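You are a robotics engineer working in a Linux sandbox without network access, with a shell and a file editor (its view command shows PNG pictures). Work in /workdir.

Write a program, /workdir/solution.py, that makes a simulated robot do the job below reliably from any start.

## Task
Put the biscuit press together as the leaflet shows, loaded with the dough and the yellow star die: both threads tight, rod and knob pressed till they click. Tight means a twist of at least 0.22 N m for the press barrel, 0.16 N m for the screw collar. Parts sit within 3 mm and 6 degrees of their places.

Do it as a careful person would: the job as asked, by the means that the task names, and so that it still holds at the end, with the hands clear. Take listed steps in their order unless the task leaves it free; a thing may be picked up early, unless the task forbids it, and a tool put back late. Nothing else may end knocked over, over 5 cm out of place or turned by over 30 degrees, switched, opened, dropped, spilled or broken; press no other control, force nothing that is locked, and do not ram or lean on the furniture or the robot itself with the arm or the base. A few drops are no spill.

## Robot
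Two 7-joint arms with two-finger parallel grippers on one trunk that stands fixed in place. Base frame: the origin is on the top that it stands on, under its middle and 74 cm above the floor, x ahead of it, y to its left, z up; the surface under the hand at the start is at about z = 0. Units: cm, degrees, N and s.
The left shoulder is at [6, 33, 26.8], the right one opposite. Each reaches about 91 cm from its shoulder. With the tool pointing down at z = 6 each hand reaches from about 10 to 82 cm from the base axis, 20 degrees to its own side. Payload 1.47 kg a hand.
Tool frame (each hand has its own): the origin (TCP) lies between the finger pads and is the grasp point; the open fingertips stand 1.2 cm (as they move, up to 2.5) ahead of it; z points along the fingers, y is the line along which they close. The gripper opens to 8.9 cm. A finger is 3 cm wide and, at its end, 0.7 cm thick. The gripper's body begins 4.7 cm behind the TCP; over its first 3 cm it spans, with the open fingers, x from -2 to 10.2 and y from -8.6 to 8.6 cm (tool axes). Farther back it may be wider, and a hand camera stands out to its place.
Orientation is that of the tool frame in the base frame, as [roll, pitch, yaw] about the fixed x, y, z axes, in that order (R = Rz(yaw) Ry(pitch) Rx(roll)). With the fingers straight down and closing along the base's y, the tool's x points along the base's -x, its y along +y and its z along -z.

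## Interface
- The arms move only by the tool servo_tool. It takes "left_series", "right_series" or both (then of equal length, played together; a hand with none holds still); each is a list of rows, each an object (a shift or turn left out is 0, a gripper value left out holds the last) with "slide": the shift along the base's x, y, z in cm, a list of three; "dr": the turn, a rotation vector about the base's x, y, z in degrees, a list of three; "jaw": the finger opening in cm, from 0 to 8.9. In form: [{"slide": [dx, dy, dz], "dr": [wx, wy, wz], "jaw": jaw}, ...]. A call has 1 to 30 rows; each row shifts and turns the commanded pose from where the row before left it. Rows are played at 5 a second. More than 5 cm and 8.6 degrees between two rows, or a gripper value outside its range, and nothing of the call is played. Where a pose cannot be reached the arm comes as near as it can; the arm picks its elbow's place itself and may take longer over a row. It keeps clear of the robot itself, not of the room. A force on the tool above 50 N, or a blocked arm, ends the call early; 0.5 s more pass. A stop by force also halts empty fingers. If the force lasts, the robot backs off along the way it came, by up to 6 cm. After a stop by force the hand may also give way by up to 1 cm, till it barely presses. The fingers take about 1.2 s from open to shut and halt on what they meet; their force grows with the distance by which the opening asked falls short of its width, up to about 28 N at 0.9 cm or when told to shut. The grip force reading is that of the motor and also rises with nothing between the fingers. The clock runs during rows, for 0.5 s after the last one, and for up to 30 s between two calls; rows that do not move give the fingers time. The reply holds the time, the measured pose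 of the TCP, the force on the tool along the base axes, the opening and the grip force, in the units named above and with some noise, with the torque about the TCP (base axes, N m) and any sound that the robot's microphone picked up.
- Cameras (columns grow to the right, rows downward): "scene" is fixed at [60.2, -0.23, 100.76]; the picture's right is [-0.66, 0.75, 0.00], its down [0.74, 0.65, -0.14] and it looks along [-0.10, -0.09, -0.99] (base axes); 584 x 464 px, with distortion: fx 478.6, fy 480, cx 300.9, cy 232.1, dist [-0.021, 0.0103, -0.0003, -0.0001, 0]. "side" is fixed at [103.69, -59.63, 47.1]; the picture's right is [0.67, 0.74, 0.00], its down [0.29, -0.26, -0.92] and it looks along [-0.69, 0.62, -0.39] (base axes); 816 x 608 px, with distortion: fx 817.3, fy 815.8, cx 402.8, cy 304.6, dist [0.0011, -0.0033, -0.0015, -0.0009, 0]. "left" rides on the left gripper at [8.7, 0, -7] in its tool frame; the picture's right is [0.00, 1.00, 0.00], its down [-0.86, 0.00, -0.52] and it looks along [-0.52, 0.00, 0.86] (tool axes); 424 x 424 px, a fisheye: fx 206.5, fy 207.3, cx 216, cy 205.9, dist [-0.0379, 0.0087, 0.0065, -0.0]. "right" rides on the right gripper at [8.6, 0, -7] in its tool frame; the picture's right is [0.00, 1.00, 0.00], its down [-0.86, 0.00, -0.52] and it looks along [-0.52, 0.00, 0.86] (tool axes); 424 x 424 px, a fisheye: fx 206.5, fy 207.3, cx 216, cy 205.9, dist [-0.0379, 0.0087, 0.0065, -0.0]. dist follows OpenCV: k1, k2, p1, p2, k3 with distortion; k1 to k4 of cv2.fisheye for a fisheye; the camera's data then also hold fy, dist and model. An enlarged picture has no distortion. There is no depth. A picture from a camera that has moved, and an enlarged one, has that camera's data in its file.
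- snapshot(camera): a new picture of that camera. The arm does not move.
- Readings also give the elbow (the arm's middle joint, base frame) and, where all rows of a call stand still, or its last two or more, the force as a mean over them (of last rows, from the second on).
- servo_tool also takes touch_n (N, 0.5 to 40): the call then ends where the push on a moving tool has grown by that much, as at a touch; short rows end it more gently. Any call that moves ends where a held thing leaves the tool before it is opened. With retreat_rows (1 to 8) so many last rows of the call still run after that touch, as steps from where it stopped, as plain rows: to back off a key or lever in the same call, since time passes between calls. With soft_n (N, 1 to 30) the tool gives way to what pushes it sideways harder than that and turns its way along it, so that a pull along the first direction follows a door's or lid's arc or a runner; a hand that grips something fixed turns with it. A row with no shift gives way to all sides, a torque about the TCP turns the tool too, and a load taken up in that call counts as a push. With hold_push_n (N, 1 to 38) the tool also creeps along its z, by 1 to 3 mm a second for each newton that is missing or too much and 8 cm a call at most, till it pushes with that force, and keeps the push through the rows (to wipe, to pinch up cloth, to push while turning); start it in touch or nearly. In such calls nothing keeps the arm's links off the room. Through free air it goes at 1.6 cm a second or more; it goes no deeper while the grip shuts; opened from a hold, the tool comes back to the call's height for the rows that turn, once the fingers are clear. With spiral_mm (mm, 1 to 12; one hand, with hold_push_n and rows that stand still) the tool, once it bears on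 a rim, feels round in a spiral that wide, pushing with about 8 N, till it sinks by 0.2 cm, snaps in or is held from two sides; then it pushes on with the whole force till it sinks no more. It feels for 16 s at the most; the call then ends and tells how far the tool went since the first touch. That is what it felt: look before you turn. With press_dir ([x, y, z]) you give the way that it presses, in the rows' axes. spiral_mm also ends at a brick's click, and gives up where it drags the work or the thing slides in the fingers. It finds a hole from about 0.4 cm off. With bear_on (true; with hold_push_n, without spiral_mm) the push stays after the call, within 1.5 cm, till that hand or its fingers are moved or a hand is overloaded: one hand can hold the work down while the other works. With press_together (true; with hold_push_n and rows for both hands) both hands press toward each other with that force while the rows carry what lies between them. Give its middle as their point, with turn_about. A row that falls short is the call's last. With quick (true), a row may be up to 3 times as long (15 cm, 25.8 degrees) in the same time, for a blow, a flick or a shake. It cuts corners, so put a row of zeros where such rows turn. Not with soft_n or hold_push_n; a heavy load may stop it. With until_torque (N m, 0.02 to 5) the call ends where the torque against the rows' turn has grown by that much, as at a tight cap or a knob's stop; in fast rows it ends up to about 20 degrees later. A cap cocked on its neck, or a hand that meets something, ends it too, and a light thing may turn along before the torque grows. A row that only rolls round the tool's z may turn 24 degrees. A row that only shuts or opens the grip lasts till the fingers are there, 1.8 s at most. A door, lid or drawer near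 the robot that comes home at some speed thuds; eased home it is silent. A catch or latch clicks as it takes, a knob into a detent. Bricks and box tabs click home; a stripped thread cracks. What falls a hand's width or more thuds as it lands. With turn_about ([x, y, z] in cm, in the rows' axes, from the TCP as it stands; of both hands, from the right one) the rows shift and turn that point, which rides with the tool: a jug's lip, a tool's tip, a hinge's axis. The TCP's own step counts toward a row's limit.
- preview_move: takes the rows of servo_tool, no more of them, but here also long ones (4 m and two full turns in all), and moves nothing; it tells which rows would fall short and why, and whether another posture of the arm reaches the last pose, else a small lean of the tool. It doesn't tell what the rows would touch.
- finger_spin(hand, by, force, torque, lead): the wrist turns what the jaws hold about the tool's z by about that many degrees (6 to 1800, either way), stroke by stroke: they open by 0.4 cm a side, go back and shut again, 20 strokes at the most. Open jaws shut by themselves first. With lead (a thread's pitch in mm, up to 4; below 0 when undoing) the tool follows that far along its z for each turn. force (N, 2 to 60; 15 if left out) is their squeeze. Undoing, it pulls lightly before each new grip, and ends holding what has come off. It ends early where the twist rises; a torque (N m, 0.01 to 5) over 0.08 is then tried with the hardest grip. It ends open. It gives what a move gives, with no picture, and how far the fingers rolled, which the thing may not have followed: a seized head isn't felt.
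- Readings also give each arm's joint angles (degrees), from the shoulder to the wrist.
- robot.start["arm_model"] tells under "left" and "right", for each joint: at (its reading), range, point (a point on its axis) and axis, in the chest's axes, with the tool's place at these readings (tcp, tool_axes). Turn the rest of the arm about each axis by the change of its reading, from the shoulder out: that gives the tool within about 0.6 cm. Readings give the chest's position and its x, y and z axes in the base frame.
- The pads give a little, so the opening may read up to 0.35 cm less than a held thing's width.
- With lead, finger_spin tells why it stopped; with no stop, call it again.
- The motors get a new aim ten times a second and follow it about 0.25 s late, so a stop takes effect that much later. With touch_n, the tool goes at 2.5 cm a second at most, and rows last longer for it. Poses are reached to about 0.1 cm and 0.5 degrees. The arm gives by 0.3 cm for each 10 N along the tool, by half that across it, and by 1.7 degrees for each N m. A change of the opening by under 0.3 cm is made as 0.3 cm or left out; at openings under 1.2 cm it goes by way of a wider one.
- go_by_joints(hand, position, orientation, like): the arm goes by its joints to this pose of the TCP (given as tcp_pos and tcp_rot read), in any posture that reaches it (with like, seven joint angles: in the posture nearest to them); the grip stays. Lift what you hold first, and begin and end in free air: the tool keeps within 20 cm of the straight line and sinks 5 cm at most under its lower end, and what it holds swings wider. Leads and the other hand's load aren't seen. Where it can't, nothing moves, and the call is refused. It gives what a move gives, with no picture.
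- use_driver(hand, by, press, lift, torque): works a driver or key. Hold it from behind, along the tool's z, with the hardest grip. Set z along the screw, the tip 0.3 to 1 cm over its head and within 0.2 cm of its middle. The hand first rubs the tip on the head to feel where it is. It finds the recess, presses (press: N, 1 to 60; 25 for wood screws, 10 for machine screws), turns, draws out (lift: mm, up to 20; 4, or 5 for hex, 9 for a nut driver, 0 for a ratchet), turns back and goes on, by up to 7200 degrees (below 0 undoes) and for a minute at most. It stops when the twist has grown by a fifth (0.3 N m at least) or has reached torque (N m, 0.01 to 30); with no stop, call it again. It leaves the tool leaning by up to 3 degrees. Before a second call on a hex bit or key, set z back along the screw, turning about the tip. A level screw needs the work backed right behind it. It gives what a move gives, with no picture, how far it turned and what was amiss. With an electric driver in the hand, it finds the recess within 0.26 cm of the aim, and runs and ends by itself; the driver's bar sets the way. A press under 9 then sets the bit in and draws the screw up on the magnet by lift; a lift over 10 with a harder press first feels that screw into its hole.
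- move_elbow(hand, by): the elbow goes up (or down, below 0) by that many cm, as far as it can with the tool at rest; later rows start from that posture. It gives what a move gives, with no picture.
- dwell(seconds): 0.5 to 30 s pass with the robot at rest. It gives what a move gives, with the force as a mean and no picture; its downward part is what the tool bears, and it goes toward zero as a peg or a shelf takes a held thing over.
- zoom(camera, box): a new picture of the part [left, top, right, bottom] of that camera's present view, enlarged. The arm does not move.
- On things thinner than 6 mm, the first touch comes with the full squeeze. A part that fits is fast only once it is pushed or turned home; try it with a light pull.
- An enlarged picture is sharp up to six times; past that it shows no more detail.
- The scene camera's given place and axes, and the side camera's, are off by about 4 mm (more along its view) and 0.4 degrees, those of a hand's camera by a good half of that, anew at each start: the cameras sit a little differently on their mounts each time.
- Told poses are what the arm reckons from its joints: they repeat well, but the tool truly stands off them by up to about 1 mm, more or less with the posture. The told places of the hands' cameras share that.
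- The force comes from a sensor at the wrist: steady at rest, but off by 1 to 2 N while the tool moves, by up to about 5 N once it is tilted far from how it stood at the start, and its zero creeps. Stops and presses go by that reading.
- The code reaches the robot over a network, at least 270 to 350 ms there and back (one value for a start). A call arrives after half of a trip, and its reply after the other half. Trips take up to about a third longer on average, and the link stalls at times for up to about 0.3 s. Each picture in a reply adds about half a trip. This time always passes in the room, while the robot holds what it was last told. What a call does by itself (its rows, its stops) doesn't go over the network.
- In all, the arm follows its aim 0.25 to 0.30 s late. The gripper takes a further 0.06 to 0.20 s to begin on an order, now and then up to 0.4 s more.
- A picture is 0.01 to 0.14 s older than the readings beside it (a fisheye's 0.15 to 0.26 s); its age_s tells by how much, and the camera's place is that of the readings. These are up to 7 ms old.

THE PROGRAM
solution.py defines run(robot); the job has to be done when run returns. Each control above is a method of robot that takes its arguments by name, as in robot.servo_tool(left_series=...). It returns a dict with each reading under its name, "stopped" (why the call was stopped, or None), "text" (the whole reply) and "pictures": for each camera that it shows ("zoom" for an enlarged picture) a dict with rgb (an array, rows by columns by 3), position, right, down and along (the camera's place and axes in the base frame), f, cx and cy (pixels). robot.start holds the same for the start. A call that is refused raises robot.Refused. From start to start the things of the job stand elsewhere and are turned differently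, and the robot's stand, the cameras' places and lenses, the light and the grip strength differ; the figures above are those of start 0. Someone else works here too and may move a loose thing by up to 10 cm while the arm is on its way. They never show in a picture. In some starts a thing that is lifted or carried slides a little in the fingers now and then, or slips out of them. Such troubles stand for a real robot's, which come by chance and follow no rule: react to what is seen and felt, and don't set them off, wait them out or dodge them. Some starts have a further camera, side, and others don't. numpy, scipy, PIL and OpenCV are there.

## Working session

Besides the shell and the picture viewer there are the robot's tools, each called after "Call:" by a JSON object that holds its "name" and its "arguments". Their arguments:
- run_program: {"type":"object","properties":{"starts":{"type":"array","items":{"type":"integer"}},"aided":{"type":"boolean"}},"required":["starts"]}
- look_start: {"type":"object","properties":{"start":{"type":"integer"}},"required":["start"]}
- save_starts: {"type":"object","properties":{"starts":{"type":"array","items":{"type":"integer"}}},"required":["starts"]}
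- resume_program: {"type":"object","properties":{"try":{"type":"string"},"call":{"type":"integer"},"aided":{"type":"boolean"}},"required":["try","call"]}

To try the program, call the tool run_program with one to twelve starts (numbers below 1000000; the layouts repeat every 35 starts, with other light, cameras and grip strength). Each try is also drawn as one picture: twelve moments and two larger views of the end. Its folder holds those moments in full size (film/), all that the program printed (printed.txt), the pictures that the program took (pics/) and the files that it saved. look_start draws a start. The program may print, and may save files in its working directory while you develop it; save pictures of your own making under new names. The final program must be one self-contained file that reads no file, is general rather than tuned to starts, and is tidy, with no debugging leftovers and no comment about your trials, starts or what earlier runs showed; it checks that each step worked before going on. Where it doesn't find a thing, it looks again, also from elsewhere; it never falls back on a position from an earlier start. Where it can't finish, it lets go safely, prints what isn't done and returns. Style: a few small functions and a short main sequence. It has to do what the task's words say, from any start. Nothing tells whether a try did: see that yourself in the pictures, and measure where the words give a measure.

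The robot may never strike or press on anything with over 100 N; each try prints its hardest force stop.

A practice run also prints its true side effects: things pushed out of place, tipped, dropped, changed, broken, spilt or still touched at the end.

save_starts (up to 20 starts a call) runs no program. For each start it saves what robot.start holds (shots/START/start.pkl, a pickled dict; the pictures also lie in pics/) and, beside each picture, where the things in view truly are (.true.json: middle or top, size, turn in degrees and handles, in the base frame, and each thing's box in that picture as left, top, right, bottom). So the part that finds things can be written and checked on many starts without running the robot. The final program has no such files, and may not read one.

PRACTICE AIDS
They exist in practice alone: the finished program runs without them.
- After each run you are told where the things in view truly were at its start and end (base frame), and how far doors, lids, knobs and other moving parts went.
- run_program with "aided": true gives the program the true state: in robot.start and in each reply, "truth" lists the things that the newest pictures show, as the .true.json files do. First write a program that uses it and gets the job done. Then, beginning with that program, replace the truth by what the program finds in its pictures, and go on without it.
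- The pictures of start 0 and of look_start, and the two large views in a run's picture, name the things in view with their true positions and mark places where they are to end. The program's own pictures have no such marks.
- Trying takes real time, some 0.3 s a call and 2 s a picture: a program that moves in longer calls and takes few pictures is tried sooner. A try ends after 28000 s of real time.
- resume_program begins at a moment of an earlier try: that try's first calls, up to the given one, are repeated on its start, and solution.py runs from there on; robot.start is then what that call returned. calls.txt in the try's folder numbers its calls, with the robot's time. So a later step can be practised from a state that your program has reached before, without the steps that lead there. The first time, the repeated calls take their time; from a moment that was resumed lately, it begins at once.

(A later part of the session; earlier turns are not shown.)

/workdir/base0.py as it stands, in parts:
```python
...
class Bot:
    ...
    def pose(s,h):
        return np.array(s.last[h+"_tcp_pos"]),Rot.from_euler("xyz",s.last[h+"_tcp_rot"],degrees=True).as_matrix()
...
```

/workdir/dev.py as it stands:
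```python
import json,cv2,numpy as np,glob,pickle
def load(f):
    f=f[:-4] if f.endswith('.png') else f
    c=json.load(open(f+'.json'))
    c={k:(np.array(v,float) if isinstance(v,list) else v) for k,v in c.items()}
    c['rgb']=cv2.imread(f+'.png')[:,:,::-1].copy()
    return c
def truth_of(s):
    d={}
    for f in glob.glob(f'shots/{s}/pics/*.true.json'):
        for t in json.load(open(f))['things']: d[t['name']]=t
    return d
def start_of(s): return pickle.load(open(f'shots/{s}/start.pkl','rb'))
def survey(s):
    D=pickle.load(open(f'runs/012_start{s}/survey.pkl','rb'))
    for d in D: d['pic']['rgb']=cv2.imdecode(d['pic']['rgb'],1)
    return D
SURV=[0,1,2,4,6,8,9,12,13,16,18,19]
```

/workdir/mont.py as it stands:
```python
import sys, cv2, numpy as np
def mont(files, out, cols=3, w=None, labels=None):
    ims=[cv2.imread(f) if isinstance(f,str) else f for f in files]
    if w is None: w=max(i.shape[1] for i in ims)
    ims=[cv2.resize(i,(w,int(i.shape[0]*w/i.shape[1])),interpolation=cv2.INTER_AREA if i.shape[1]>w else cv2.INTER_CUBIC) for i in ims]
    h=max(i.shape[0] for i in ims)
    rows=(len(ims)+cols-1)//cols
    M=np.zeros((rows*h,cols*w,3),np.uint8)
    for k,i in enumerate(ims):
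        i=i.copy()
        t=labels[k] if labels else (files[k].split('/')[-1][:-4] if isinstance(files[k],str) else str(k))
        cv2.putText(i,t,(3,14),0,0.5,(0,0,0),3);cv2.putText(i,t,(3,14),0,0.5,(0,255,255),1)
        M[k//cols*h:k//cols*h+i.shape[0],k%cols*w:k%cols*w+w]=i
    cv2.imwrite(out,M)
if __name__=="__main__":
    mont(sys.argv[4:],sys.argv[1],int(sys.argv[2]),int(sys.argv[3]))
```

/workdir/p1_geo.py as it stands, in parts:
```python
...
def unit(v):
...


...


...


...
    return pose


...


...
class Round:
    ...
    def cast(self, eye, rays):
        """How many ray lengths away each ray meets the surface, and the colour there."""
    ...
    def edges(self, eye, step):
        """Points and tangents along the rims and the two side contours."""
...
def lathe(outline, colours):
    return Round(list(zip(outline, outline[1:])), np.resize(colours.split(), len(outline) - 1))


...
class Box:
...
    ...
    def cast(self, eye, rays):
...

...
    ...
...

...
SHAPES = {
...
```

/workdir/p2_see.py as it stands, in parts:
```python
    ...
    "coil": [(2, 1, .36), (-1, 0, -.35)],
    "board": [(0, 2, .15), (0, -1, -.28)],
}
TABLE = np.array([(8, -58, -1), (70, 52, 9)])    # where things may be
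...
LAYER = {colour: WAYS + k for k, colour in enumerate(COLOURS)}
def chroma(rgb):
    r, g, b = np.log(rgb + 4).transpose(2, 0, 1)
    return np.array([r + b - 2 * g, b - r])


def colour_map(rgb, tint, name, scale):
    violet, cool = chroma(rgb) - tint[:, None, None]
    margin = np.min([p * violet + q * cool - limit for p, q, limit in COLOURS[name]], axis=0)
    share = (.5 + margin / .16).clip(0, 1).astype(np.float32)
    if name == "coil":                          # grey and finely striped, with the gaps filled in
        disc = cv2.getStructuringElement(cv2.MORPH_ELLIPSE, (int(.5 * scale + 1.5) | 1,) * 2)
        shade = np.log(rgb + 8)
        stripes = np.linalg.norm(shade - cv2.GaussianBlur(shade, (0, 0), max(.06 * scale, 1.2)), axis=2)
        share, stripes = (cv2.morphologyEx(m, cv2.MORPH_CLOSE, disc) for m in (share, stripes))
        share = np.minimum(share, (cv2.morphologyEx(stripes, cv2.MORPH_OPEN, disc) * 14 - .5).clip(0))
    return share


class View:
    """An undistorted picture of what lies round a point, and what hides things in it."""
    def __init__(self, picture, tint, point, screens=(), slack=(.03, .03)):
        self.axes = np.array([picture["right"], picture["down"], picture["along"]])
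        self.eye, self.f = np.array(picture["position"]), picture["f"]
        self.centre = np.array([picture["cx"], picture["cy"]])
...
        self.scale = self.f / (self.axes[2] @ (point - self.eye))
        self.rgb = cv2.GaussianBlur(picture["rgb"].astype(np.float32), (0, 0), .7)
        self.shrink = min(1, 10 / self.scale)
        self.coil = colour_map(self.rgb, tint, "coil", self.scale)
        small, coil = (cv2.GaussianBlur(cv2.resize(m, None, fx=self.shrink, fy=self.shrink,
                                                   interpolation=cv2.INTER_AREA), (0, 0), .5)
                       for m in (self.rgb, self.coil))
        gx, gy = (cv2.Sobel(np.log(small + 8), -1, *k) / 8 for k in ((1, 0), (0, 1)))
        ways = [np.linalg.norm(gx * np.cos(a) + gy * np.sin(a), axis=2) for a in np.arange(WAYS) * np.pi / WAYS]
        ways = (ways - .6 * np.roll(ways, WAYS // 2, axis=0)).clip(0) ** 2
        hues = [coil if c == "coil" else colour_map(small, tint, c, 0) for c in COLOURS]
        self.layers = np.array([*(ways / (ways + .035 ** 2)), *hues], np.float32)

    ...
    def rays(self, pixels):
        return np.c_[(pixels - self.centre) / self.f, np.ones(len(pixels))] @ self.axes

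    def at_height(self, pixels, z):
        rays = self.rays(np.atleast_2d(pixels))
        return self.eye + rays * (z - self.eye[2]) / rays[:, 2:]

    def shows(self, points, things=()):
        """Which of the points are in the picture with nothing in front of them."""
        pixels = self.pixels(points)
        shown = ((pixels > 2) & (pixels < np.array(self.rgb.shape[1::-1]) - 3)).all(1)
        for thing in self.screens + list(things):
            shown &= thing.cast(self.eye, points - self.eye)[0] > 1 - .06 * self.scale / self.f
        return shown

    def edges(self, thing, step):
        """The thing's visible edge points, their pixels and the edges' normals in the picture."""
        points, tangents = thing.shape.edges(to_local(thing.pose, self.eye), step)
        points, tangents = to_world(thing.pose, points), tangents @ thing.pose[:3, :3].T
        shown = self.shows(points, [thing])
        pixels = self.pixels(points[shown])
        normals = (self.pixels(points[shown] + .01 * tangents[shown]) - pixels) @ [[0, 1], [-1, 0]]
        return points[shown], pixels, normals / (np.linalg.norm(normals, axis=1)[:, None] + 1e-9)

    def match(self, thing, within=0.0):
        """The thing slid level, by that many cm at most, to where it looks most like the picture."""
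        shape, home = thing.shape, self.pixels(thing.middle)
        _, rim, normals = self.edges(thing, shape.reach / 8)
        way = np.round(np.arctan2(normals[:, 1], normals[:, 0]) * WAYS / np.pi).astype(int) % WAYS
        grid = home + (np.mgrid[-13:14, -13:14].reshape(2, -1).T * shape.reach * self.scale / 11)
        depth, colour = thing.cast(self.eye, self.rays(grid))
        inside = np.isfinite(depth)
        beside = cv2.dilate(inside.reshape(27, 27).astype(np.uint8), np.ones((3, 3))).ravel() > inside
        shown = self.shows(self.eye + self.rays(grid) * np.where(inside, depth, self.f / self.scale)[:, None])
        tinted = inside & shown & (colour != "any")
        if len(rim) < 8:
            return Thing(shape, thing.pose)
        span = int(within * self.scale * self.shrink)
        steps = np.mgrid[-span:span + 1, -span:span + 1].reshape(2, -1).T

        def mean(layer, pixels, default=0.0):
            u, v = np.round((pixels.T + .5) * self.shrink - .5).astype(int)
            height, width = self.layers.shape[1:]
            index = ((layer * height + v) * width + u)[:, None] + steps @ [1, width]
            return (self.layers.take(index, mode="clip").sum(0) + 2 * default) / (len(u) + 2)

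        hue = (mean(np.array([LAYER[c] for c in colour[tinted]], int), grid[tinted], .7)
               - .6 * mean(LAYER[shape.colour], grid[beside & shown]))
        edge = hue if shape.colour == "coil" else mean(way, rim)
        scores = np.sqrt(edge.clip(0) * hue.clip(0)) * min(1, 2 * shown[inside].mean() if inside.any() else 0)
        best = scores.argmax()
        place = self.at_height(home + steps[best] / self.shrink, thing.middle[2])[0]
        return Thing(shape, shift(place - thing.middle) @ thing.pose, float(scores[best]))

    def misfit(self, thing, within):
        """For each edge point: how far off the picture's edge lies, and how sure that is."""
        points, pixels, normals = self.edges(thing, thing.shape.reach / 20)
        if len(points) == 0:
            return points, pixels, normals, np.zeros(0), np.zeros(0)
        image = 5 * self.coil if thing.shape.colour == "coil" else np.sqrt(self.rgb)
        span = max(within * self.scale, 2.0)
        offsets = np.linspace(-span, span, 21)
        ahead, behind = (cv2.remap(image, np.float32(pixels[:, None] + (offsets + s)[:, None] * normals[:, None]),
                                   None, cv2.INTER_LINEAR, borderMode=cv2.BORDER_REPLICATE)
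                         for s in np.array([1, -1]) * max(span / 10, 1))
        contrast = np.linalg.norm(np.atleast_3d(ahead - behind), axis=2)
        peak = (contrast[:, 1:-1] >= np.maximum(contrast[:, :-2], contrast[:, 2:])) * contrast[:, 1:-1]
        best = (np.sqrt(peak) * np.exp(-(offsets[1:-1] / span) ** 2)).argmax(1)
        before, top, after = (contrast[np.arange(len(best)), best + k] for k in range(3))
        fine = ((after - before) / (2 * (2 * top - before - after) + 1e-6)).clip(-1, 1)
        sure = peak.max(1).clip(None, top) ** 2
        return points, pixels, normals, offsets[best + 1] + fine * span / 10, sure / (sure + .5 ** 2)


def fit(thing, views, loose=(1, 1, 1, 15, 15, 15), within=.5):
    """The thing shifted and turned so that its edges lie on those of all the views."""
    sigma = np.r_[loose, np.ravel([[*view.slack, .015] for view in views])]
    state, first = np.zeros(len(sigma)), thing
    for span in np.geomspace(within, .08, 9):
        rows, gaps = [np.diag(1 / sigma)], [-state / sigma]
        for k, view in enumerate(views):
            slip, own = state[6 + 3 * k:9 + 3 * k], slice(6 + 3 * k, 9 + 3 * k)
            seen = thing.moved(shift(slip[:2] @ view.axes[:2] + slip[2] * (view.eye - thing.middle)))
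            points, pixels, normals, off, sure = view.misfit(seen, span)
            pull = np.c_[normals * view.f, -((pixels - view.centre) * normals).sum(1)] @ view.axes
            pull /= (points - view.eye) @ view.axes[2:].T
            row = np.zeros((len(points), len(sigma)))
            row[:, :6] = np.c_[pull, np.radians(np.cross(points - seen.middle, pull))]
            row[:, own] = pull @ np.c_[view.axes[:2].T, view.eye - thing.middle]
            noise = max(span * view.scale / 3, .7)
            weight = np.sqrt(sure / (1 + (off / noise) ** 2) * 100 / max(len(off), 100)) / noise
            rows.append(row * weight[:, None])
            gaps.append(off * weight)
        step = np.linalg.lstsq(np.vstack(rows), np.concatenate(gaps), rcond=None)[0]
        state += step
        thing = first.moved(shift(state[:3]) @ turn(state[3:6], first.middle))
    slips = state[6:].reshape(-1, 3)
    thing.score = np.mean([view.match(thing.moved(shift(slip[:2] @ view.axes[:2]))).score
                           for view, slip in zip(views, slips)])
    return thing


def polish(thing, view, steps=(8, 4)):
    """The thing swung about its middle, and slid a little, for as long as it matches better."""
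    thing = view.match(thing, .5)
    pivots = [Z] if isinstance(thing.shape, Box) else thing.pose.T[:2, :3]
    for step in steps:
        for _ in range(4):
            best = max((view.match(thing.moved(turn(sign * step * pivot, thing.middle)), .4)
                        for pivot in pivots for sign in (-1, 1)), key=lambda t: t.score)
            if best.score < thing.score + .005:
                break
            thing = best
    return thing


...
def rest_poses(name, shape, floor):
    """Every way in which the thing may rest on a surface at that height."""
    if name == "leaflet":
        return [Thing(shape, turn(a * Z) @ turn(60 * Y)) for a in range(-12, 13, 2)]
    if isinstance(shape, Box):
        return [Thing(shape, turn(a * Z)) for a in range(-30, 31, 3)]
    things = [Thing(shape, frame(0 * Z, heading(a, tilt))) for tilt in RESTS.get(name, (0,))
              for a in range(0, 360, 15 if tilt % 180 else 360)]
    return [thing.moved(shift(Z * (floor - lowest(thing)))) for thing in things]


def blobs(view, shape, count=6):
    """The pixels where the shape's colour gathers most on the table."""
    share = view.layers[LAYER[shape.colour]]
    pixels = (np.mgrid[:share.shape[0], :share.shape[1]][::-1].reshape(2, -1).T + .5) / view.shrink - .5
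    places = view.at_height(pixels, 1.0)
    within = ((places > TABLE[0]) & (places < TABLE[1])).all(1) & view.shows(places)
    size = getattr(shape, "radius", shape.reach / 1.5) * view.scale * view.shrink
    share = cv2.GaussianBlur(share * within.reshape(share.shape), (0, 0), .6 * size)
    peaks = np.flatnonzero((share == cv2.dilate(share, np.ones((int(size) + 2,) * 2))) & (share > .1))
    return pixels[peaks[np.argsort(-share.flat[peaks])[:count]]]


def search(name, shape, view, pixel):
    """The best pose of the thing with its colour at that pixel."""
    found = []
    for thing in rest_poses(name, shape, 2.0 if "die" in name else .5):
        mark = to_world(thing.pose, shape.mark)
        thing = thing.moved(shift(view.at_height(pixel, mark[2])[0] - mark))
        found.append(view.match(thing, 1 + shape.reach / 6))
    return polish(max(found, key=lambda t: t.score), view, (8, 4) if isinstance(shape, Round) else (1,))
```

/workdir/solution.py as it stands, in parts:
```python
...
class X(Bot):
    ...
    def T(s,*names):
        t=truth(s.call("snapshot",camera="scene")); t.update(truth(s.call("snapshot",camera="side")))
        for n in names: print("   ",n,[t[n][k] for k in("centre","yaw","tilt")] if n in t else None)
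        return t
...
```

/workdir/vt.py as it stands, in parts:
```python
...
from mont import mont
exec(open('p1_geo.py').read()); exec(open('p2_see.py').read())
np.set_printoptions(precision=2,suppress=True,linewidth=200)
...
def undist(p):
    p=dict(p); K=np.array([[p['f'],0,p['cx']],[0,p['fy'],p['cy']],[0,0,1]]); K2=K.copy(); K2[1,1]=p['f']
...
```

```bash
cd /workdir
python3 - <<'E'
s=open('p2_see.py').read()
# table hull, screens filter, first step of fit by matching
s=s.replace('''def colour_map(''','''def table_tint(rgb):
    violet, cool = chroma(cv2.GaussianBlur(rgb.astype(np.float32), (0, 0), 1.5))
    wood = (abs(violet + .13) < .12) & (abs(cool + .5) < .25)
    return np.array([np.median(violet[wood]), np.percentile(cool[wood], 40)])


def colour_map(''',1)
s=s.replace('''    "board": [''','''    "wood": [(0, -1, -.2), (0, 1, -.2), (1, 0, -.12), (-1, 0, -.12)],
    "board": [''')
s=s.replace('''    if name == "coil":   ''','''    if name == "coil" and scale > 8:''').replace('''scale > 8:                       #''','''scale > 8:            #''')
s=s.replace('''        self.screens, self.slack = list(screens), np.array(slack)
''','''        self.screens, self.slack = screens, np.array(slack)
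''')
s=s.replace('''    def shows(self, points, things=()):
        """Which of the points are in the picture with nothing in front of them."""
        pixels = self.pixels(points)
        shown = ((pixels > 2) & (pixels < np.array(self.rgb.shape[1::-1]) - 3)).all(1)
        for thing in self.screens + list(things):
            shown &= thing.cast(self.eye, points - self.eye)[0] > 1 - .06 * self.scale / self.f
        return shown
''','''    def shows(self, points, screens):
        """Which of the points are in the picture with none of the screens in front of them."""
        pixels = self.pixels(points)
        shown = ((pixels > 2) & (pixels < np.array(self.rgb.shape[1::-1]) - 3)).all(1)
        for thing in screens:
            shown &= thing.cast(self.eye, points - self.eye)[0] > 1 - .06 * self.scale / self.f
        return shown

    def before(self, thing):
        """The other things that may stand in front of this one."""
        sight = unit(thing.middle - self.eye)
        return [other for other in self.screens if other.shape is not thing.shape and
                np.linalg.norm(np.cross(other.middle - self.eye, sight)) < other.shape.reach + thing.shape.reach]

    def table_top(self):
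        """The outline, in pixels, of all the wood that the picture shows."""
        wood = cv2.erode(np.uint8(self.layers[LAYER["wood"]] > .5), np.ones((7, 7)))
        count, labels, stats, _ = cv2.connectedComponentsWithStats(cv2.dilate(wood, np.ones((7, 7))))
        large = np.flatnonzero(stats[:, cv2.CC_STAT_AREA] > wood.sum() / 10)
        pixels = cv2.findNonZero(np.uint8(np.isin(labels, large) & (labels > 0)))
        return np.zeros((1, 2)) if pixels is None else cv2.convexHull(pixels)[:, 0] / self.shrink
''').replace("count, labels, stats","_, labels, stats")
s=s.replace('''    def edges(self, thing, step):''','''    def edges(self, thing, step):''').replace("shown = self.shows(points, [thing])","shown = self.shows(points, [thing, *self.before(thing)])")
s=s.replace('''        shown = self.shows(self.eye + self.rays(grid) * np.where(inside, depth, self.f / self.scale)[:, None])
''','''        depth[~inside] = self.axes[2] @ (thing.middle - self.eye)
        shown = self.shows(self.eye + self.rays(grid) * depth[:, None], self.before(thing))
''')
s=s.replace("np.mgrid[-13:14, -13:14].reshape(2, -1).T * shape.reach * self.scale / 11)","np.mgrid[-13:14, -13:14].reshape(2, -1).T * shape.reach / 11\n                       * self.f / (self.axes[2] @ (thing.middle - self.eye)))")
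a=s.index('def fit('); b=s.index('def polish')
s=s[:a]+'''def fit(thing, views, loose=(1, 1, 1, 15, 15, 15), within=.5):
    """The thing shifted and turned so that its edges lie on those of all the views.

    Each view may be off sideways, downward and in scale by its own slack.
    """
    sigma = np.r_[loose, np.ravel([[*view.slack, .015] for view in views])]
    state, first = np.zeros(len(sigma)), thing
    for span in [None, *np.geomspace(max(.4, thing.shape.reach / 14), .08, 8)]:
        rows, gaps = [np.diag(1 / sigma)], [-state / sigma]
        for k, view in enumerate(views):
            own = slice(6 + 3 * k, 9 + 3 * k)
            slips = np.c_[view.axes[:2].T, view.eye - thing.middle]
            seen = thing.moved(shift(slips @ state[own]))
            points, pixels, normals, off, weight = view.misfit(seen, span) if span else view.offset(seen, within)
            pull = np.c_[normals * view.f, -((pixels - view.centre) * normals).sum(1)] @ view.axes
            pull /= (points - view.eye) @ view.axes[2:].T
            row = np.zeros((len(points), len(sigma)))
            row[:, :6], row[:, own] = np.c_[pull, np.radians(np.cross(points - seen.middle, pull))], pull @ slips
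            rows.append(row * weight[:, None])
            gaps.append(off * weight)
        state += np.linalg.lstsq(np.vstack(rows), np.concatenate(gaps), rcond=None)[0]
        thing = first.moved(shift(state[:3]) @ turn(state[3:6], first.middle))
    thing.score = np.mean([view.match(thing.moved(shift(slip[:2] @ view.axes[:2])), .11).score
                           for view, slip in zip(views, state[6:].reshape(-1, 3))])
    return thing


'''+s[b:]
s=s.replace('''        sure = peak.max(1).clip(None, top) ** 2
        return points, pixels, normals, offsets[best + 1] + fine * span / 10, sure / (sure + .5 ** 2)
''','''        off, noise = offsets[best + 1] + fine * span / 10, max(span / 3, .7)
        sure = 1 - 1 / (1 + (peak.max(1).clip(None, top) / .5) ** 2)
        return points, pixels, normals, off, np.sqrt(sure / (noise ** 2 + off ** 2) * min(1, 100 / len(off)))

    def offset(self, thing, within):
        """Like misfit, for the thing as a whole."""
        found, home = self.match(thing, within), self.pixels(thing.middle)
        weight = np.full(2, found.score * 10 / self.scale)
        return np.tile(thing.middle, (2, 1)), np.tile(home, (2, 1)), np.eye(2), self.pixels(found.middle) - home, weight
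''').replace("and how sure that is","and how much that counts")
s=s.replace('''    within = ((places > TABLE[0]) & (places < TABLE[1])).all(1) & view.shows(places)
''','''    top = cv2.fillConvexPoly(np.zeros(share.shape), np.int32(view.table_top() * view.shrink), 1).ravel()
    within = top * ((places > TABLE[0]) & (places < TABLE[1])).all(1)
    within[within > 0] = view.shows(places[within > 0], view.screens if isinstance(shape, Round) else ())
''').replace("places = view.at_height(pixels, 1.0)","places = view.at_height(pixels, 1.5)")
s=s[:s.index('def search(')]+'''def search(name, shape, view, pixel):
    """The thing in each of its rest poses with its colour about that pixel, the best match first."""
    found = []
    for thing in rest_poses(name, shape, 2.0 if "die" in name else .5):
        mark = to_world(thing.pose, shape.mark)
        found.append(view.match(thing.moved(shift(view.at_height(pixel, mark[2])[0] - mark)), 1 + shape.reach / 4))
    return sorted(found, key=lambda thing: -thing.score)


def recognise(name, shape, views, point):
    """The thing with its colour near that point, fitted to the views in whichever way it may lie."""
    found, tried = search(name, shape, views[-1], views[-1].pixels(point)), []
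    for thing in found:
        if len(tried) < 3 and thing.score > found[0].score - .25 and all(angle(thing.axis, t.axis) > 40 for t in tried):
            tried.append(thing)
    fits = [fit(polish(thing, views[-1]), views, (1, 1, .7, 10, 10, 10)) for thing in tried]
    return max(fits, key=lambda thing: thing.score + .02 * thing.axis[2])


def find_flat(name, view):
    """Fits of the leaflet or a board, one for each patch of its colour."""
    shape, found = SHAPES[name], []
    for pixel in blobs(view, shape, 3):
        nearby = [pixel + np.array(step) * view.scale * shape.reach / 3 for step in product((-1, 0, 1), repeat=2)]
        best = max((search(name, shape, view, near)[0] for near in nearby), key=lambda thing: thing.score)
        found.append(fit(polish(best, view, (1,)), [view], (2, 2, .01, .01, .01, 3)))
    return sorted(found, key=lambda thing: -thing.score)
'''
s=s.replace("turn(60 * Y)) for a in range(-12, 13, 2)","turn(60.5 * Y)) for a in range(-9, 10, 3)").replace("range(-30, 31, 3)","range(-28, 29, 4)")
open('p2_see.py','w').write(s)
s=open('p1_geo.py').read()
s=s.replace('''    "die board": Box((-12.5, -9.5, 0), (12.5, 9.5, 1)),
    "rod board": Box((-12.5, -9.5, 0), (12.5, 9.5, 1)),
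''','''    "board": Box((-12.5, -9.5, 0), (12.5, 9.5, 1)),
    "peg": lathe([(0, 1), (.45, 1), (.45, 3), (0, 3)], "board"),
    "socket": lathe([(0, 1), (1.4, 1), (1.4, 3.4), (.69, 3.4), (.69, 1)], "board"),
''')
open('p1_geo.py','w').write(s)
E
cat > /tmp/c.py <<'E'
exec(open('vt.py').read())
for s in range(20):
    ST=start_of(s); T=truth_of(s); pic=undist(survey(s)[0]['pic'] if s in SURV else ST['pictures']['scene'])
    v=View(pic,table_tint(ST['pictures']['scene']['rgb']),np.array([45,0,0.])); t0=time.time()
    F=find_flat('leaflet',v); L=F[0]
    c=T['biscuit press leaflet']; print(s,'leaf',np.array([f.score for f in F]),(L.foot-c['centre'])[:2],'yaw %.1f'%(np.degrees(np.arctan2(*L.pose[1::-1,1]))-c['yaw']),end=' | ')
    v.screens=[L]
    for B in find_flat('board',v):
        c=T['die board' if B.foot[1]<0 else 'plunger board']; print('%.2f'%B.score,(B.foot-c['centre'])[:2],'%.1f'%(np.degrees(np.arctan2(*B.pose[1::-1,1]))-c['yaw']),end=' ')
    print('end %.1f'%v.at_height(v.table_top(),0)[:,1].max(),'%.1fs'%(time.time()-t0))
E
python3 - </tmp/c.py
```

```text
0 leaf [0.76] [ 9.25 -0.1 ] yaw -0.1 | 0.77 [-0.    0.05] -0.2 0.76 [-0.1  -0.28] -0.2 end 54.2 1.0s
1 leaf [0.79 0.36] [ 9.03 -0.29] yaw -0.3 | 0.77 [-0.56 -0.02] 0.2 0.71 [-0.53 -0.01] 0.3 0.37 [-46.62   9.5 ] -8.0 end 58.8 1.2s
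2 leaf [0.73] [10.24 -0.35] yaw -0.1 | 0.72 [0.58 0.  ] 0.5 0.65 [0.68 0.22] 0.4 end 58.8 1.1s
3 leaf [0.84] [ 8.75 -0.41] yaw -0.3 | 0.80 [-0.46 -0.31] -0.0 0.66 [-0.53 -0.48] -0.6 end 57.2 1.0s
4 leaf [0.83 0.36] [8.07 0.37] yaw 0.3 | 0.71 [-0.79  0.  ] -0.1 0.70 [-0.96  0.06] -0.2 end 59.3 1.1s
5 leaf [0.71 0.42] [ 8.92 -0.02] yaw 0.3 | 0.77 [-0.46 -0.71] -0.4 0.66 [-0.4  -0.48] 0.3 end 52.9 1.3s
6 leaf [0.78 0.44] [ 9.83 -0.08] yaw -0.7 | 0.76 [ 0.45 -0.12] -0.3 0.64 [ 0.2 -0.2] -0.1 end 58.8 1.0s
7 leaf [0.74 0.39] [8.51 0.79] yaw 0.5 | 0.76 [-0.85  0.44] -0.2 0.65 [-0.73  0.31] 0.3 end 59.2 1.1s
8 leaf [0.8] [ 8.5  -0.11] yaw -0.2 | 0.77 [-1.1   0.06] 0.3 0.68 [-0.86 -0.02] 0.5 end 63.9 1.1s
9 leaf [0.76 0.3 ] [9.37 0.02] yaw -0.4 | 0.76 [ 0.31 -0.13] 0.2 0.75 [ 0.2 -0.4] -0.0 end 45.6 1.4s
10 leaf [0.58] [9.79 0.12] yaw 3.0 | 0.79 [-0.09 -0.01] -0.1 0.73 [-0.1  -0.51] -0.2 end 47.7 1.2s
11 leaf [0.48] [  8.93 -20.81] yaw 1.3 | 0.79 [-0.74 -0.54] -0.2 0.66 [-0.94 -0.69] -0.6 end 48.2 1.2s
12 leaf [0.8] [10.   -0.25] yaw -0.1 | 0.74 [ 0.6  -0.14] -0.3 0.73 [ 0.51 -0.21] 0.6 0.18 [-40.64 -26.4 ] 36.8 end 58.3 1.2s
13 leaf [0.82] [9.47 0.39] yaw 0.9 | 0.79 [-0.35  0.72] 0.3 0.71 [0.01 0.61] 0.1 end 59.7 0.9s
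14 leaf [0.65] [9.66 0.07] yaw -0.1 | 0.73 [ 0.12 -0.09] -0.1 0.64 [0.05 0.02] -0.4 end 51.5 1.1s
15 leaf [0.65] [ 9.95 -0.32] yaw -0.5 | 0.77 [ 0.4  -0.49] -0.3 0.67 [ 0.15 -0.21] -0.7 end 58.0 1.1s
16 leaf [0.82 0.49] [11.04 -0.07] yaw -0.5 | 0.74 [ 1.64 -0.32] -0.3 0.63 [ 1.36 -0.29] -0.0 end 58.4 1.0s
17 leaf [0.69] [9.45 0.78] yaw -1.0 | 0.74 [0.01 0.29] -0.6 0.61 [0.43 0.37] -0.5 end 49.1 1.1s
18 leaf [0.82 0.37] [9.52 0.51] yaw -0.5 | 0.76 [0.13 0.47] -0.4 0.66 [-0.1   0.49] -0.6 0.16 [ 11.88 -28.59] -5.3 end 59.5 1.2s
19 leaf [0.81] [9.6  0.54] yaw 0.7 | 0.76 [-0.14  0.12] 0.4 0.69 [0.1  0.15] 0.6 0.16 [ 24.99 -26.86] -2.2 end 58.8 1.0s
```

```bash
cd /workdir && ls -la && cat mk.sh && cat p1_geo.py
```

```text
total 116
drwxr-xr-x  7 agent agent  4096 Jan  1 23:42 .
drwxr-xr-x 22 root  root   4096 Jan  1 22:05 ..
-rw-r--r--  1 agent agent  2760 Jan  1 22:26 base0.py
-rw-r--r--  1 agent agent   689 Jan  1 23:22 dev.py
-rw-r--r--  1 agent agent  2275 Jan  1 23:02 exp0.py
-rw-r--r--  1 agent agent  1753 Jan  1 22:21 kin0.py
-rw-r--r--  1 agent agent    60 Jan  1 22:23 mk.sh
-rw-r--r--  1 agent agent   872 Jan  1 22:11 mont.py
-rw-r--r--  1 agent agent  8481 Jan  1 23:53 p1_geo.py
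-rw-r--r--  1 agent agent 14938 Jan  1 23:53 p2_see.py
-rw-r--r--  1 agent agent  4092 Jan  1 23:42 p3_arm.py
drwxr-xr-x  2 agent agent  4096 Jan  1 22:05 pics
-rw-r--r--  1 agent agent  1711 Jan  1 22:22 rev0.py
drwxr-xr-x 24 agent agent  4096 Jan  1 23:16 runs
drwxr-xr-x 22 agent agent  4096 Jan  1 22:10 shots
-rw-r--r--  1 agent agent 10606 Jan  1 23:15 solution.py
-rw-r--r--  1 agent agent  1581 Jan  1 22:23 st5.py
drwxr-xr-x  3 agent agent  4096 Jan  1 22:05 start0
-rw-r--r--  1 agent agent   718 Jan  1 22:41 t1.py
drwxr-xr-x  2 agent agent  4096 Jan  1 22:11 v
-rw-r--r--  1 agent agent  1579 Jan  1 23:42 vt.py
cat base0.py kin0.py rev0.py st5.py exp0.py - > solution.py
"""Assembles the biscuit press. Units are cm, degrees and N; poses are 4 x 4 matrices."""
from functools import cache
from itertools import product

import cv2
import numpy as np
from scipy.spatial.transform import Rotation

X, Y, Z = np.eye(3)


class Setback(Exception):
    """A step went wrong in a way that a fresh look and another attempt may mend."""


# ---------------------------------------------------------------- geometry

def unit(v):
    return np.asarray(v, float) / np.linalg.norm(v)


def heading(azimuth, tilt=90):
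    a, t = np.radians([azimuth, tilt])
    return np.array([np.cos(a) * np.sin(t), np.sin(a) * np.sin(t), np.cos(t)])


def angle(a, b):
    return np.degrees(np.arccos(np.clip(unit(a) @ unit(b), -1, 1)))


def frame(origin, z=Z, x=(1, 1e-3, 2e-3)):
    y = unit(np.cross(z, x))
    return np.vstack([np.c_[np.cross(y, unit(z)), y, unit(z), origin], [0, 0, 0, 1]])


def shift(v):
    return frame(v, Z, X)


def turn(degrees, about=(0, 0, 0)):
    """Turn by a rotation vector about a point."""
    pose = np.eye(4)
    pose[:3, :3] = Rotation.from_rotvec(degrees, degrees=True).as_matrix()
    pose[:3, 3] = about - pose[:3, :3] @ about
    return pose


def turn_between(a, b):
    return Rotation.from_matrix(b[:3, :3] @ a[:3, :3].T).as_rotvec(degrees=True)


def to_world(pose, points):
    return np.asarray(points, float) @ pose[:3, :3].T + pose[:3, 3]


def to_local(pose, points):
    return (points - pose[:3, 3]) @ pose[:3, :3]


class Round:
    """A solid of revolution about z, made of coloured stretches from one (r, z) to the next."""

    def __init__(self, stretches, colours):
        self.stretches, self.colours = np.array(stretches, float), np.array(colours)
        self.corners = np.unique(self.stretches.reshape(-1, 2), axis=0)
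        self.radius, self.height = self.corners.max(0)
        self.middle = Z * self.height / 2
        self.reach = np.hypot(self.radius, self.height / 2)
        self.colour = "red" if "red" in colours else colours[-1]
        self.mark = Z * self.stretches[self.colours == self.colour, :, 1].mean()

    def cast(self, eye, rays):
        """How many ray lengths away each ray meets the surface, and the colour there."""
        start = self.stretches[:, 0]
        dr, dz = (self.stretches[:, 1] - start).T
        dz = np.where(abs(dz) < 1e-3, 1e-3, dz)
        r0, r1 = start[:, 0] + dr / dz * (eye[2] - start[:, 1]), dr / dz * rays[:, 2:]
        a = (rays[:, :2] ** 2).sum(1)[:, None] - r1 ** 2 + 1e-12
        b = (rays[:, :2] @ eye[:2])[:, None] - r0 * r1
        square = b * b - a * (eye[:2] @ eye[:2] - r0 ** 2)
        t = (-b + np.sqrt(abs(square)) * [[[-1]], [[1]]]) / a
        along = (eye[2] + t * rays[:, 2:] - start[:, 1]) / dz
        t = np.where((square > 0) & (t > 0) & (abs(along - .5) <= .5), t, np.inf).min(0)
        return t.min(1), self.colours[t.argmin(1)]

    def edges(self, eye, step):
        """Points and tangents along the rims and the two side contours."""
        points, tangents = [], []
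        for r, z in self.corners[self.corners[:, 0] > 0]:
            a = np.linspace(0, 2 * np.pi, max(10, int(6.3 * r / step)), endpoint=False)
            points.append(np.c_[r * np.cos(a), r * np.sin(a), 0 * a + z])
            tangents.append(np.c_[-np.sin(a), np.cos(a), 0 * a])
        for (r0, z0), (r1, z1) in self.stretches:
            if z1 - z0 < step:
                continue
            graze = (r0 + (r1 - r0) / (z1 - z0) * (eye[2] - z0)) / (np.hypot(*eye[:2]) + 1e-6)
            for side in (-1, 1) if abs(graze) < 1 else ():
                out = heading(np.degrees(np.arctan2(eye[1], eye[0]) + side * np.arccos(graze)))
                line = out * (r1 - r0) + Z * (z1 - z0)
                part = np.arange(step / 2, z1 - z0, step)[:, None] / (z1 - z0)
                points.append(out * r0 + Z * z0 + part * line)
                tangents.append(np.tile(unit(line), (len(part), 1)))
        return np.vstack(points), np.vstack(tangents)

    def distance(self, points):
        """Distance to the outer surface, below 0 inside."""
        r, z = np.hypot(points[:, :1], points[:, 1:2]), points[:, 2:]
        walls = self.stretches[self.stretches[:, 1, 1] > self.stretches[:, 0, 1]]
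        gaps = np.array([r - walls[:, :, 0].mean(1), np.maximum(walls[:, 0, 1] - z, z - walls[:, 1, 1])])
        return (np.linalg.norm(gaps.clip(0), axis=0) + gaps.max(0).clip(None, 0)).min(1)


def lathe(outline, colours):
    return Round(list(zip(outline, outline[1:])), np.resize(colours.split(), len(outline) - 1))


def stack(heights):
    """The named parts on one axis, each at its height."""
    return Round(np.vstack([SHAPES[name].stretches + [0, z] for name, z in heights.items()]),
                 np.concatenate([SHAPES[name].colours for name in heights]))


class Box:
    """A box between two corners."""

    def __init__(self, low, high, colour="board"):
        self.low, self.high = np.sort([low, high], axis=0).astype(float)
        self.colour, self.colours = colour, np.array([colour])
        self.middle = self.mark = (self.low + self.high) / 2
        self.reach = np.linalg.norm(self.high - self.middle)

    def cast(self, eye, rays):
        t = (np.array([self.low, self.high])[:, None] - eye) / (rays + 1e-9)
        near, far = t.min(0).max(1), t.max(0).min(1)
        return np.where((near < far) & (near > 0), near, np.inf), self.colours.repeat(len(rays))

    def edges(self, eye=None, step=1.0):
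        points, tangents = [], []
        for k in range(3):
            lines = [np.linspace(a, b, 2 + (i == k) * int((b - a) / step))
                     for i, (a, b) in enumerate(zip(self.low, self.high))]
            points += product(*lines)
            tangents += [np.eye(3)[k]] * 4 * len(lines[k])
        return np.array(points), np.array(tangents)

    def distance(self, points):
        gaps = np.maximum(self.low - points, points - self.high)
        return np.linalg.norm(gaps.clip(0), axis=1) + gaps.max(1).clip(None, 0)


class Thing:
    """A shape at a pose."""

    def __init__(self, shape, pose, score=0.0):
        self.shape, self.pose, self.score = shape, pose, score
        self.foot, self.axis = pose[:3, 3], pose[:3, 2]
        self.middle = to_world(pose, shape.middle)

    def moved(self, motion):
        return Thing(self.shape, motion @ self.pose, self.score)

    def cast(self, eye, rays):
        return self.shape.cast(to_local(self.pose, eye), rays @ self.pose[:3, :3])

    def distance(self, points):
        return self.shape.distance(to_local(self.pose, points))


# ---------------------------------------------------------------- what there is

DIE = [(0, 0), (2.4, 0), (2.5, .1), (2.5, .6), (2.4, .7), (0, .7)]
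SHAPES = {
    "leaflet": Box((-30.5, -21, -.3), (0, 21, 0), "white"),
    "board": Box((-12.5, -9.5, 0), (12.5, 9.5, 1)),
    "peg": lathe([(0, 1), (.45, 1), (.45, 3), (0, 3)], "board"),
    "socket": lathe([(0, 1), (1.4, 1), (1.4, 3.4), (.69, 3.4), (.69, 1)], "board"),
    "die": lathe(DIE, "yellow"),
    "blue die": lathe(DIE, "blue"),
    "pink die": lathe(DIE, "pink"),
    "barrel": lathe([(2.2, 0), (2.5, 0), (2.5, 1.8), (2.5, 8.7), (2.5, 10.5), (2.2, 10.5), (2.2, 8.7),
                     (2.2, 1.8), (2.2, 0)], "white white any red red red any white"),
    "ring": lathe([(2, 0), (3.6, 0), (3.6, .25), (2.9, 1.4), (2.9, 3.4), (2.7, 3.4), (2.55, 3.25),
                   (2.55, 1.4), (2, 1.4), (2, 0)], "red"),
    "collar": lathe([(2.55, 0), (2.9, 0), (2.9, 1.8), (1.2, 1.8), (1.2, 2.5), (.56, 2.5), (.56, 1.4),
                     (2.55, 1.4), (2.55, 0)], "red"),
    "knob": lathe([(.4, 0), (1.05, 0), (1.05, 1.6), (2, 1.6), (2, 2.6), (1.2, 3.1), (0, 3.2), (0, 1.3),
                   (.4, 1.3), (.4, 0)], "red"),
    "piston": lathe([(0, 0), (2.02, 0), (2.15, .13), (2.15, 1.2), (1, 1.2), (1, 3.6), (.72, 3.6),
                     (.52, 3.4), (.52, 2), (0, 2)], "white"),
    "dough": lathe([(0, 0), (1.85, 0), (2.05, .2), (2.05, 6), (1.85, 6.2), (0, 6.2)], "dough"),
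    "spring": lathe([(0, 0), (.97, 0), (.97, 5.6), (0, 5.6)], "coil"),
    "rod": lathe([(0, 0), (.5, 0), (.5, 9.2), (.35, 9.2), (.35, 10.5), (0, 10.5)], "any any metal any metal"),
}
# The tilts in which each part can come to rest.
RESTS = {"die": (0,), "blue die": (0,), "pink die": (0,), "ring": (0,), "barrel": (90, 0, 180),
         "collar": (0, 180, 90), "knob": (0, 180, 60), "piston": (0, 180, 110), "dough": (0, 90),
         "spring": (0, 90), "rod": (0, 90)}
```

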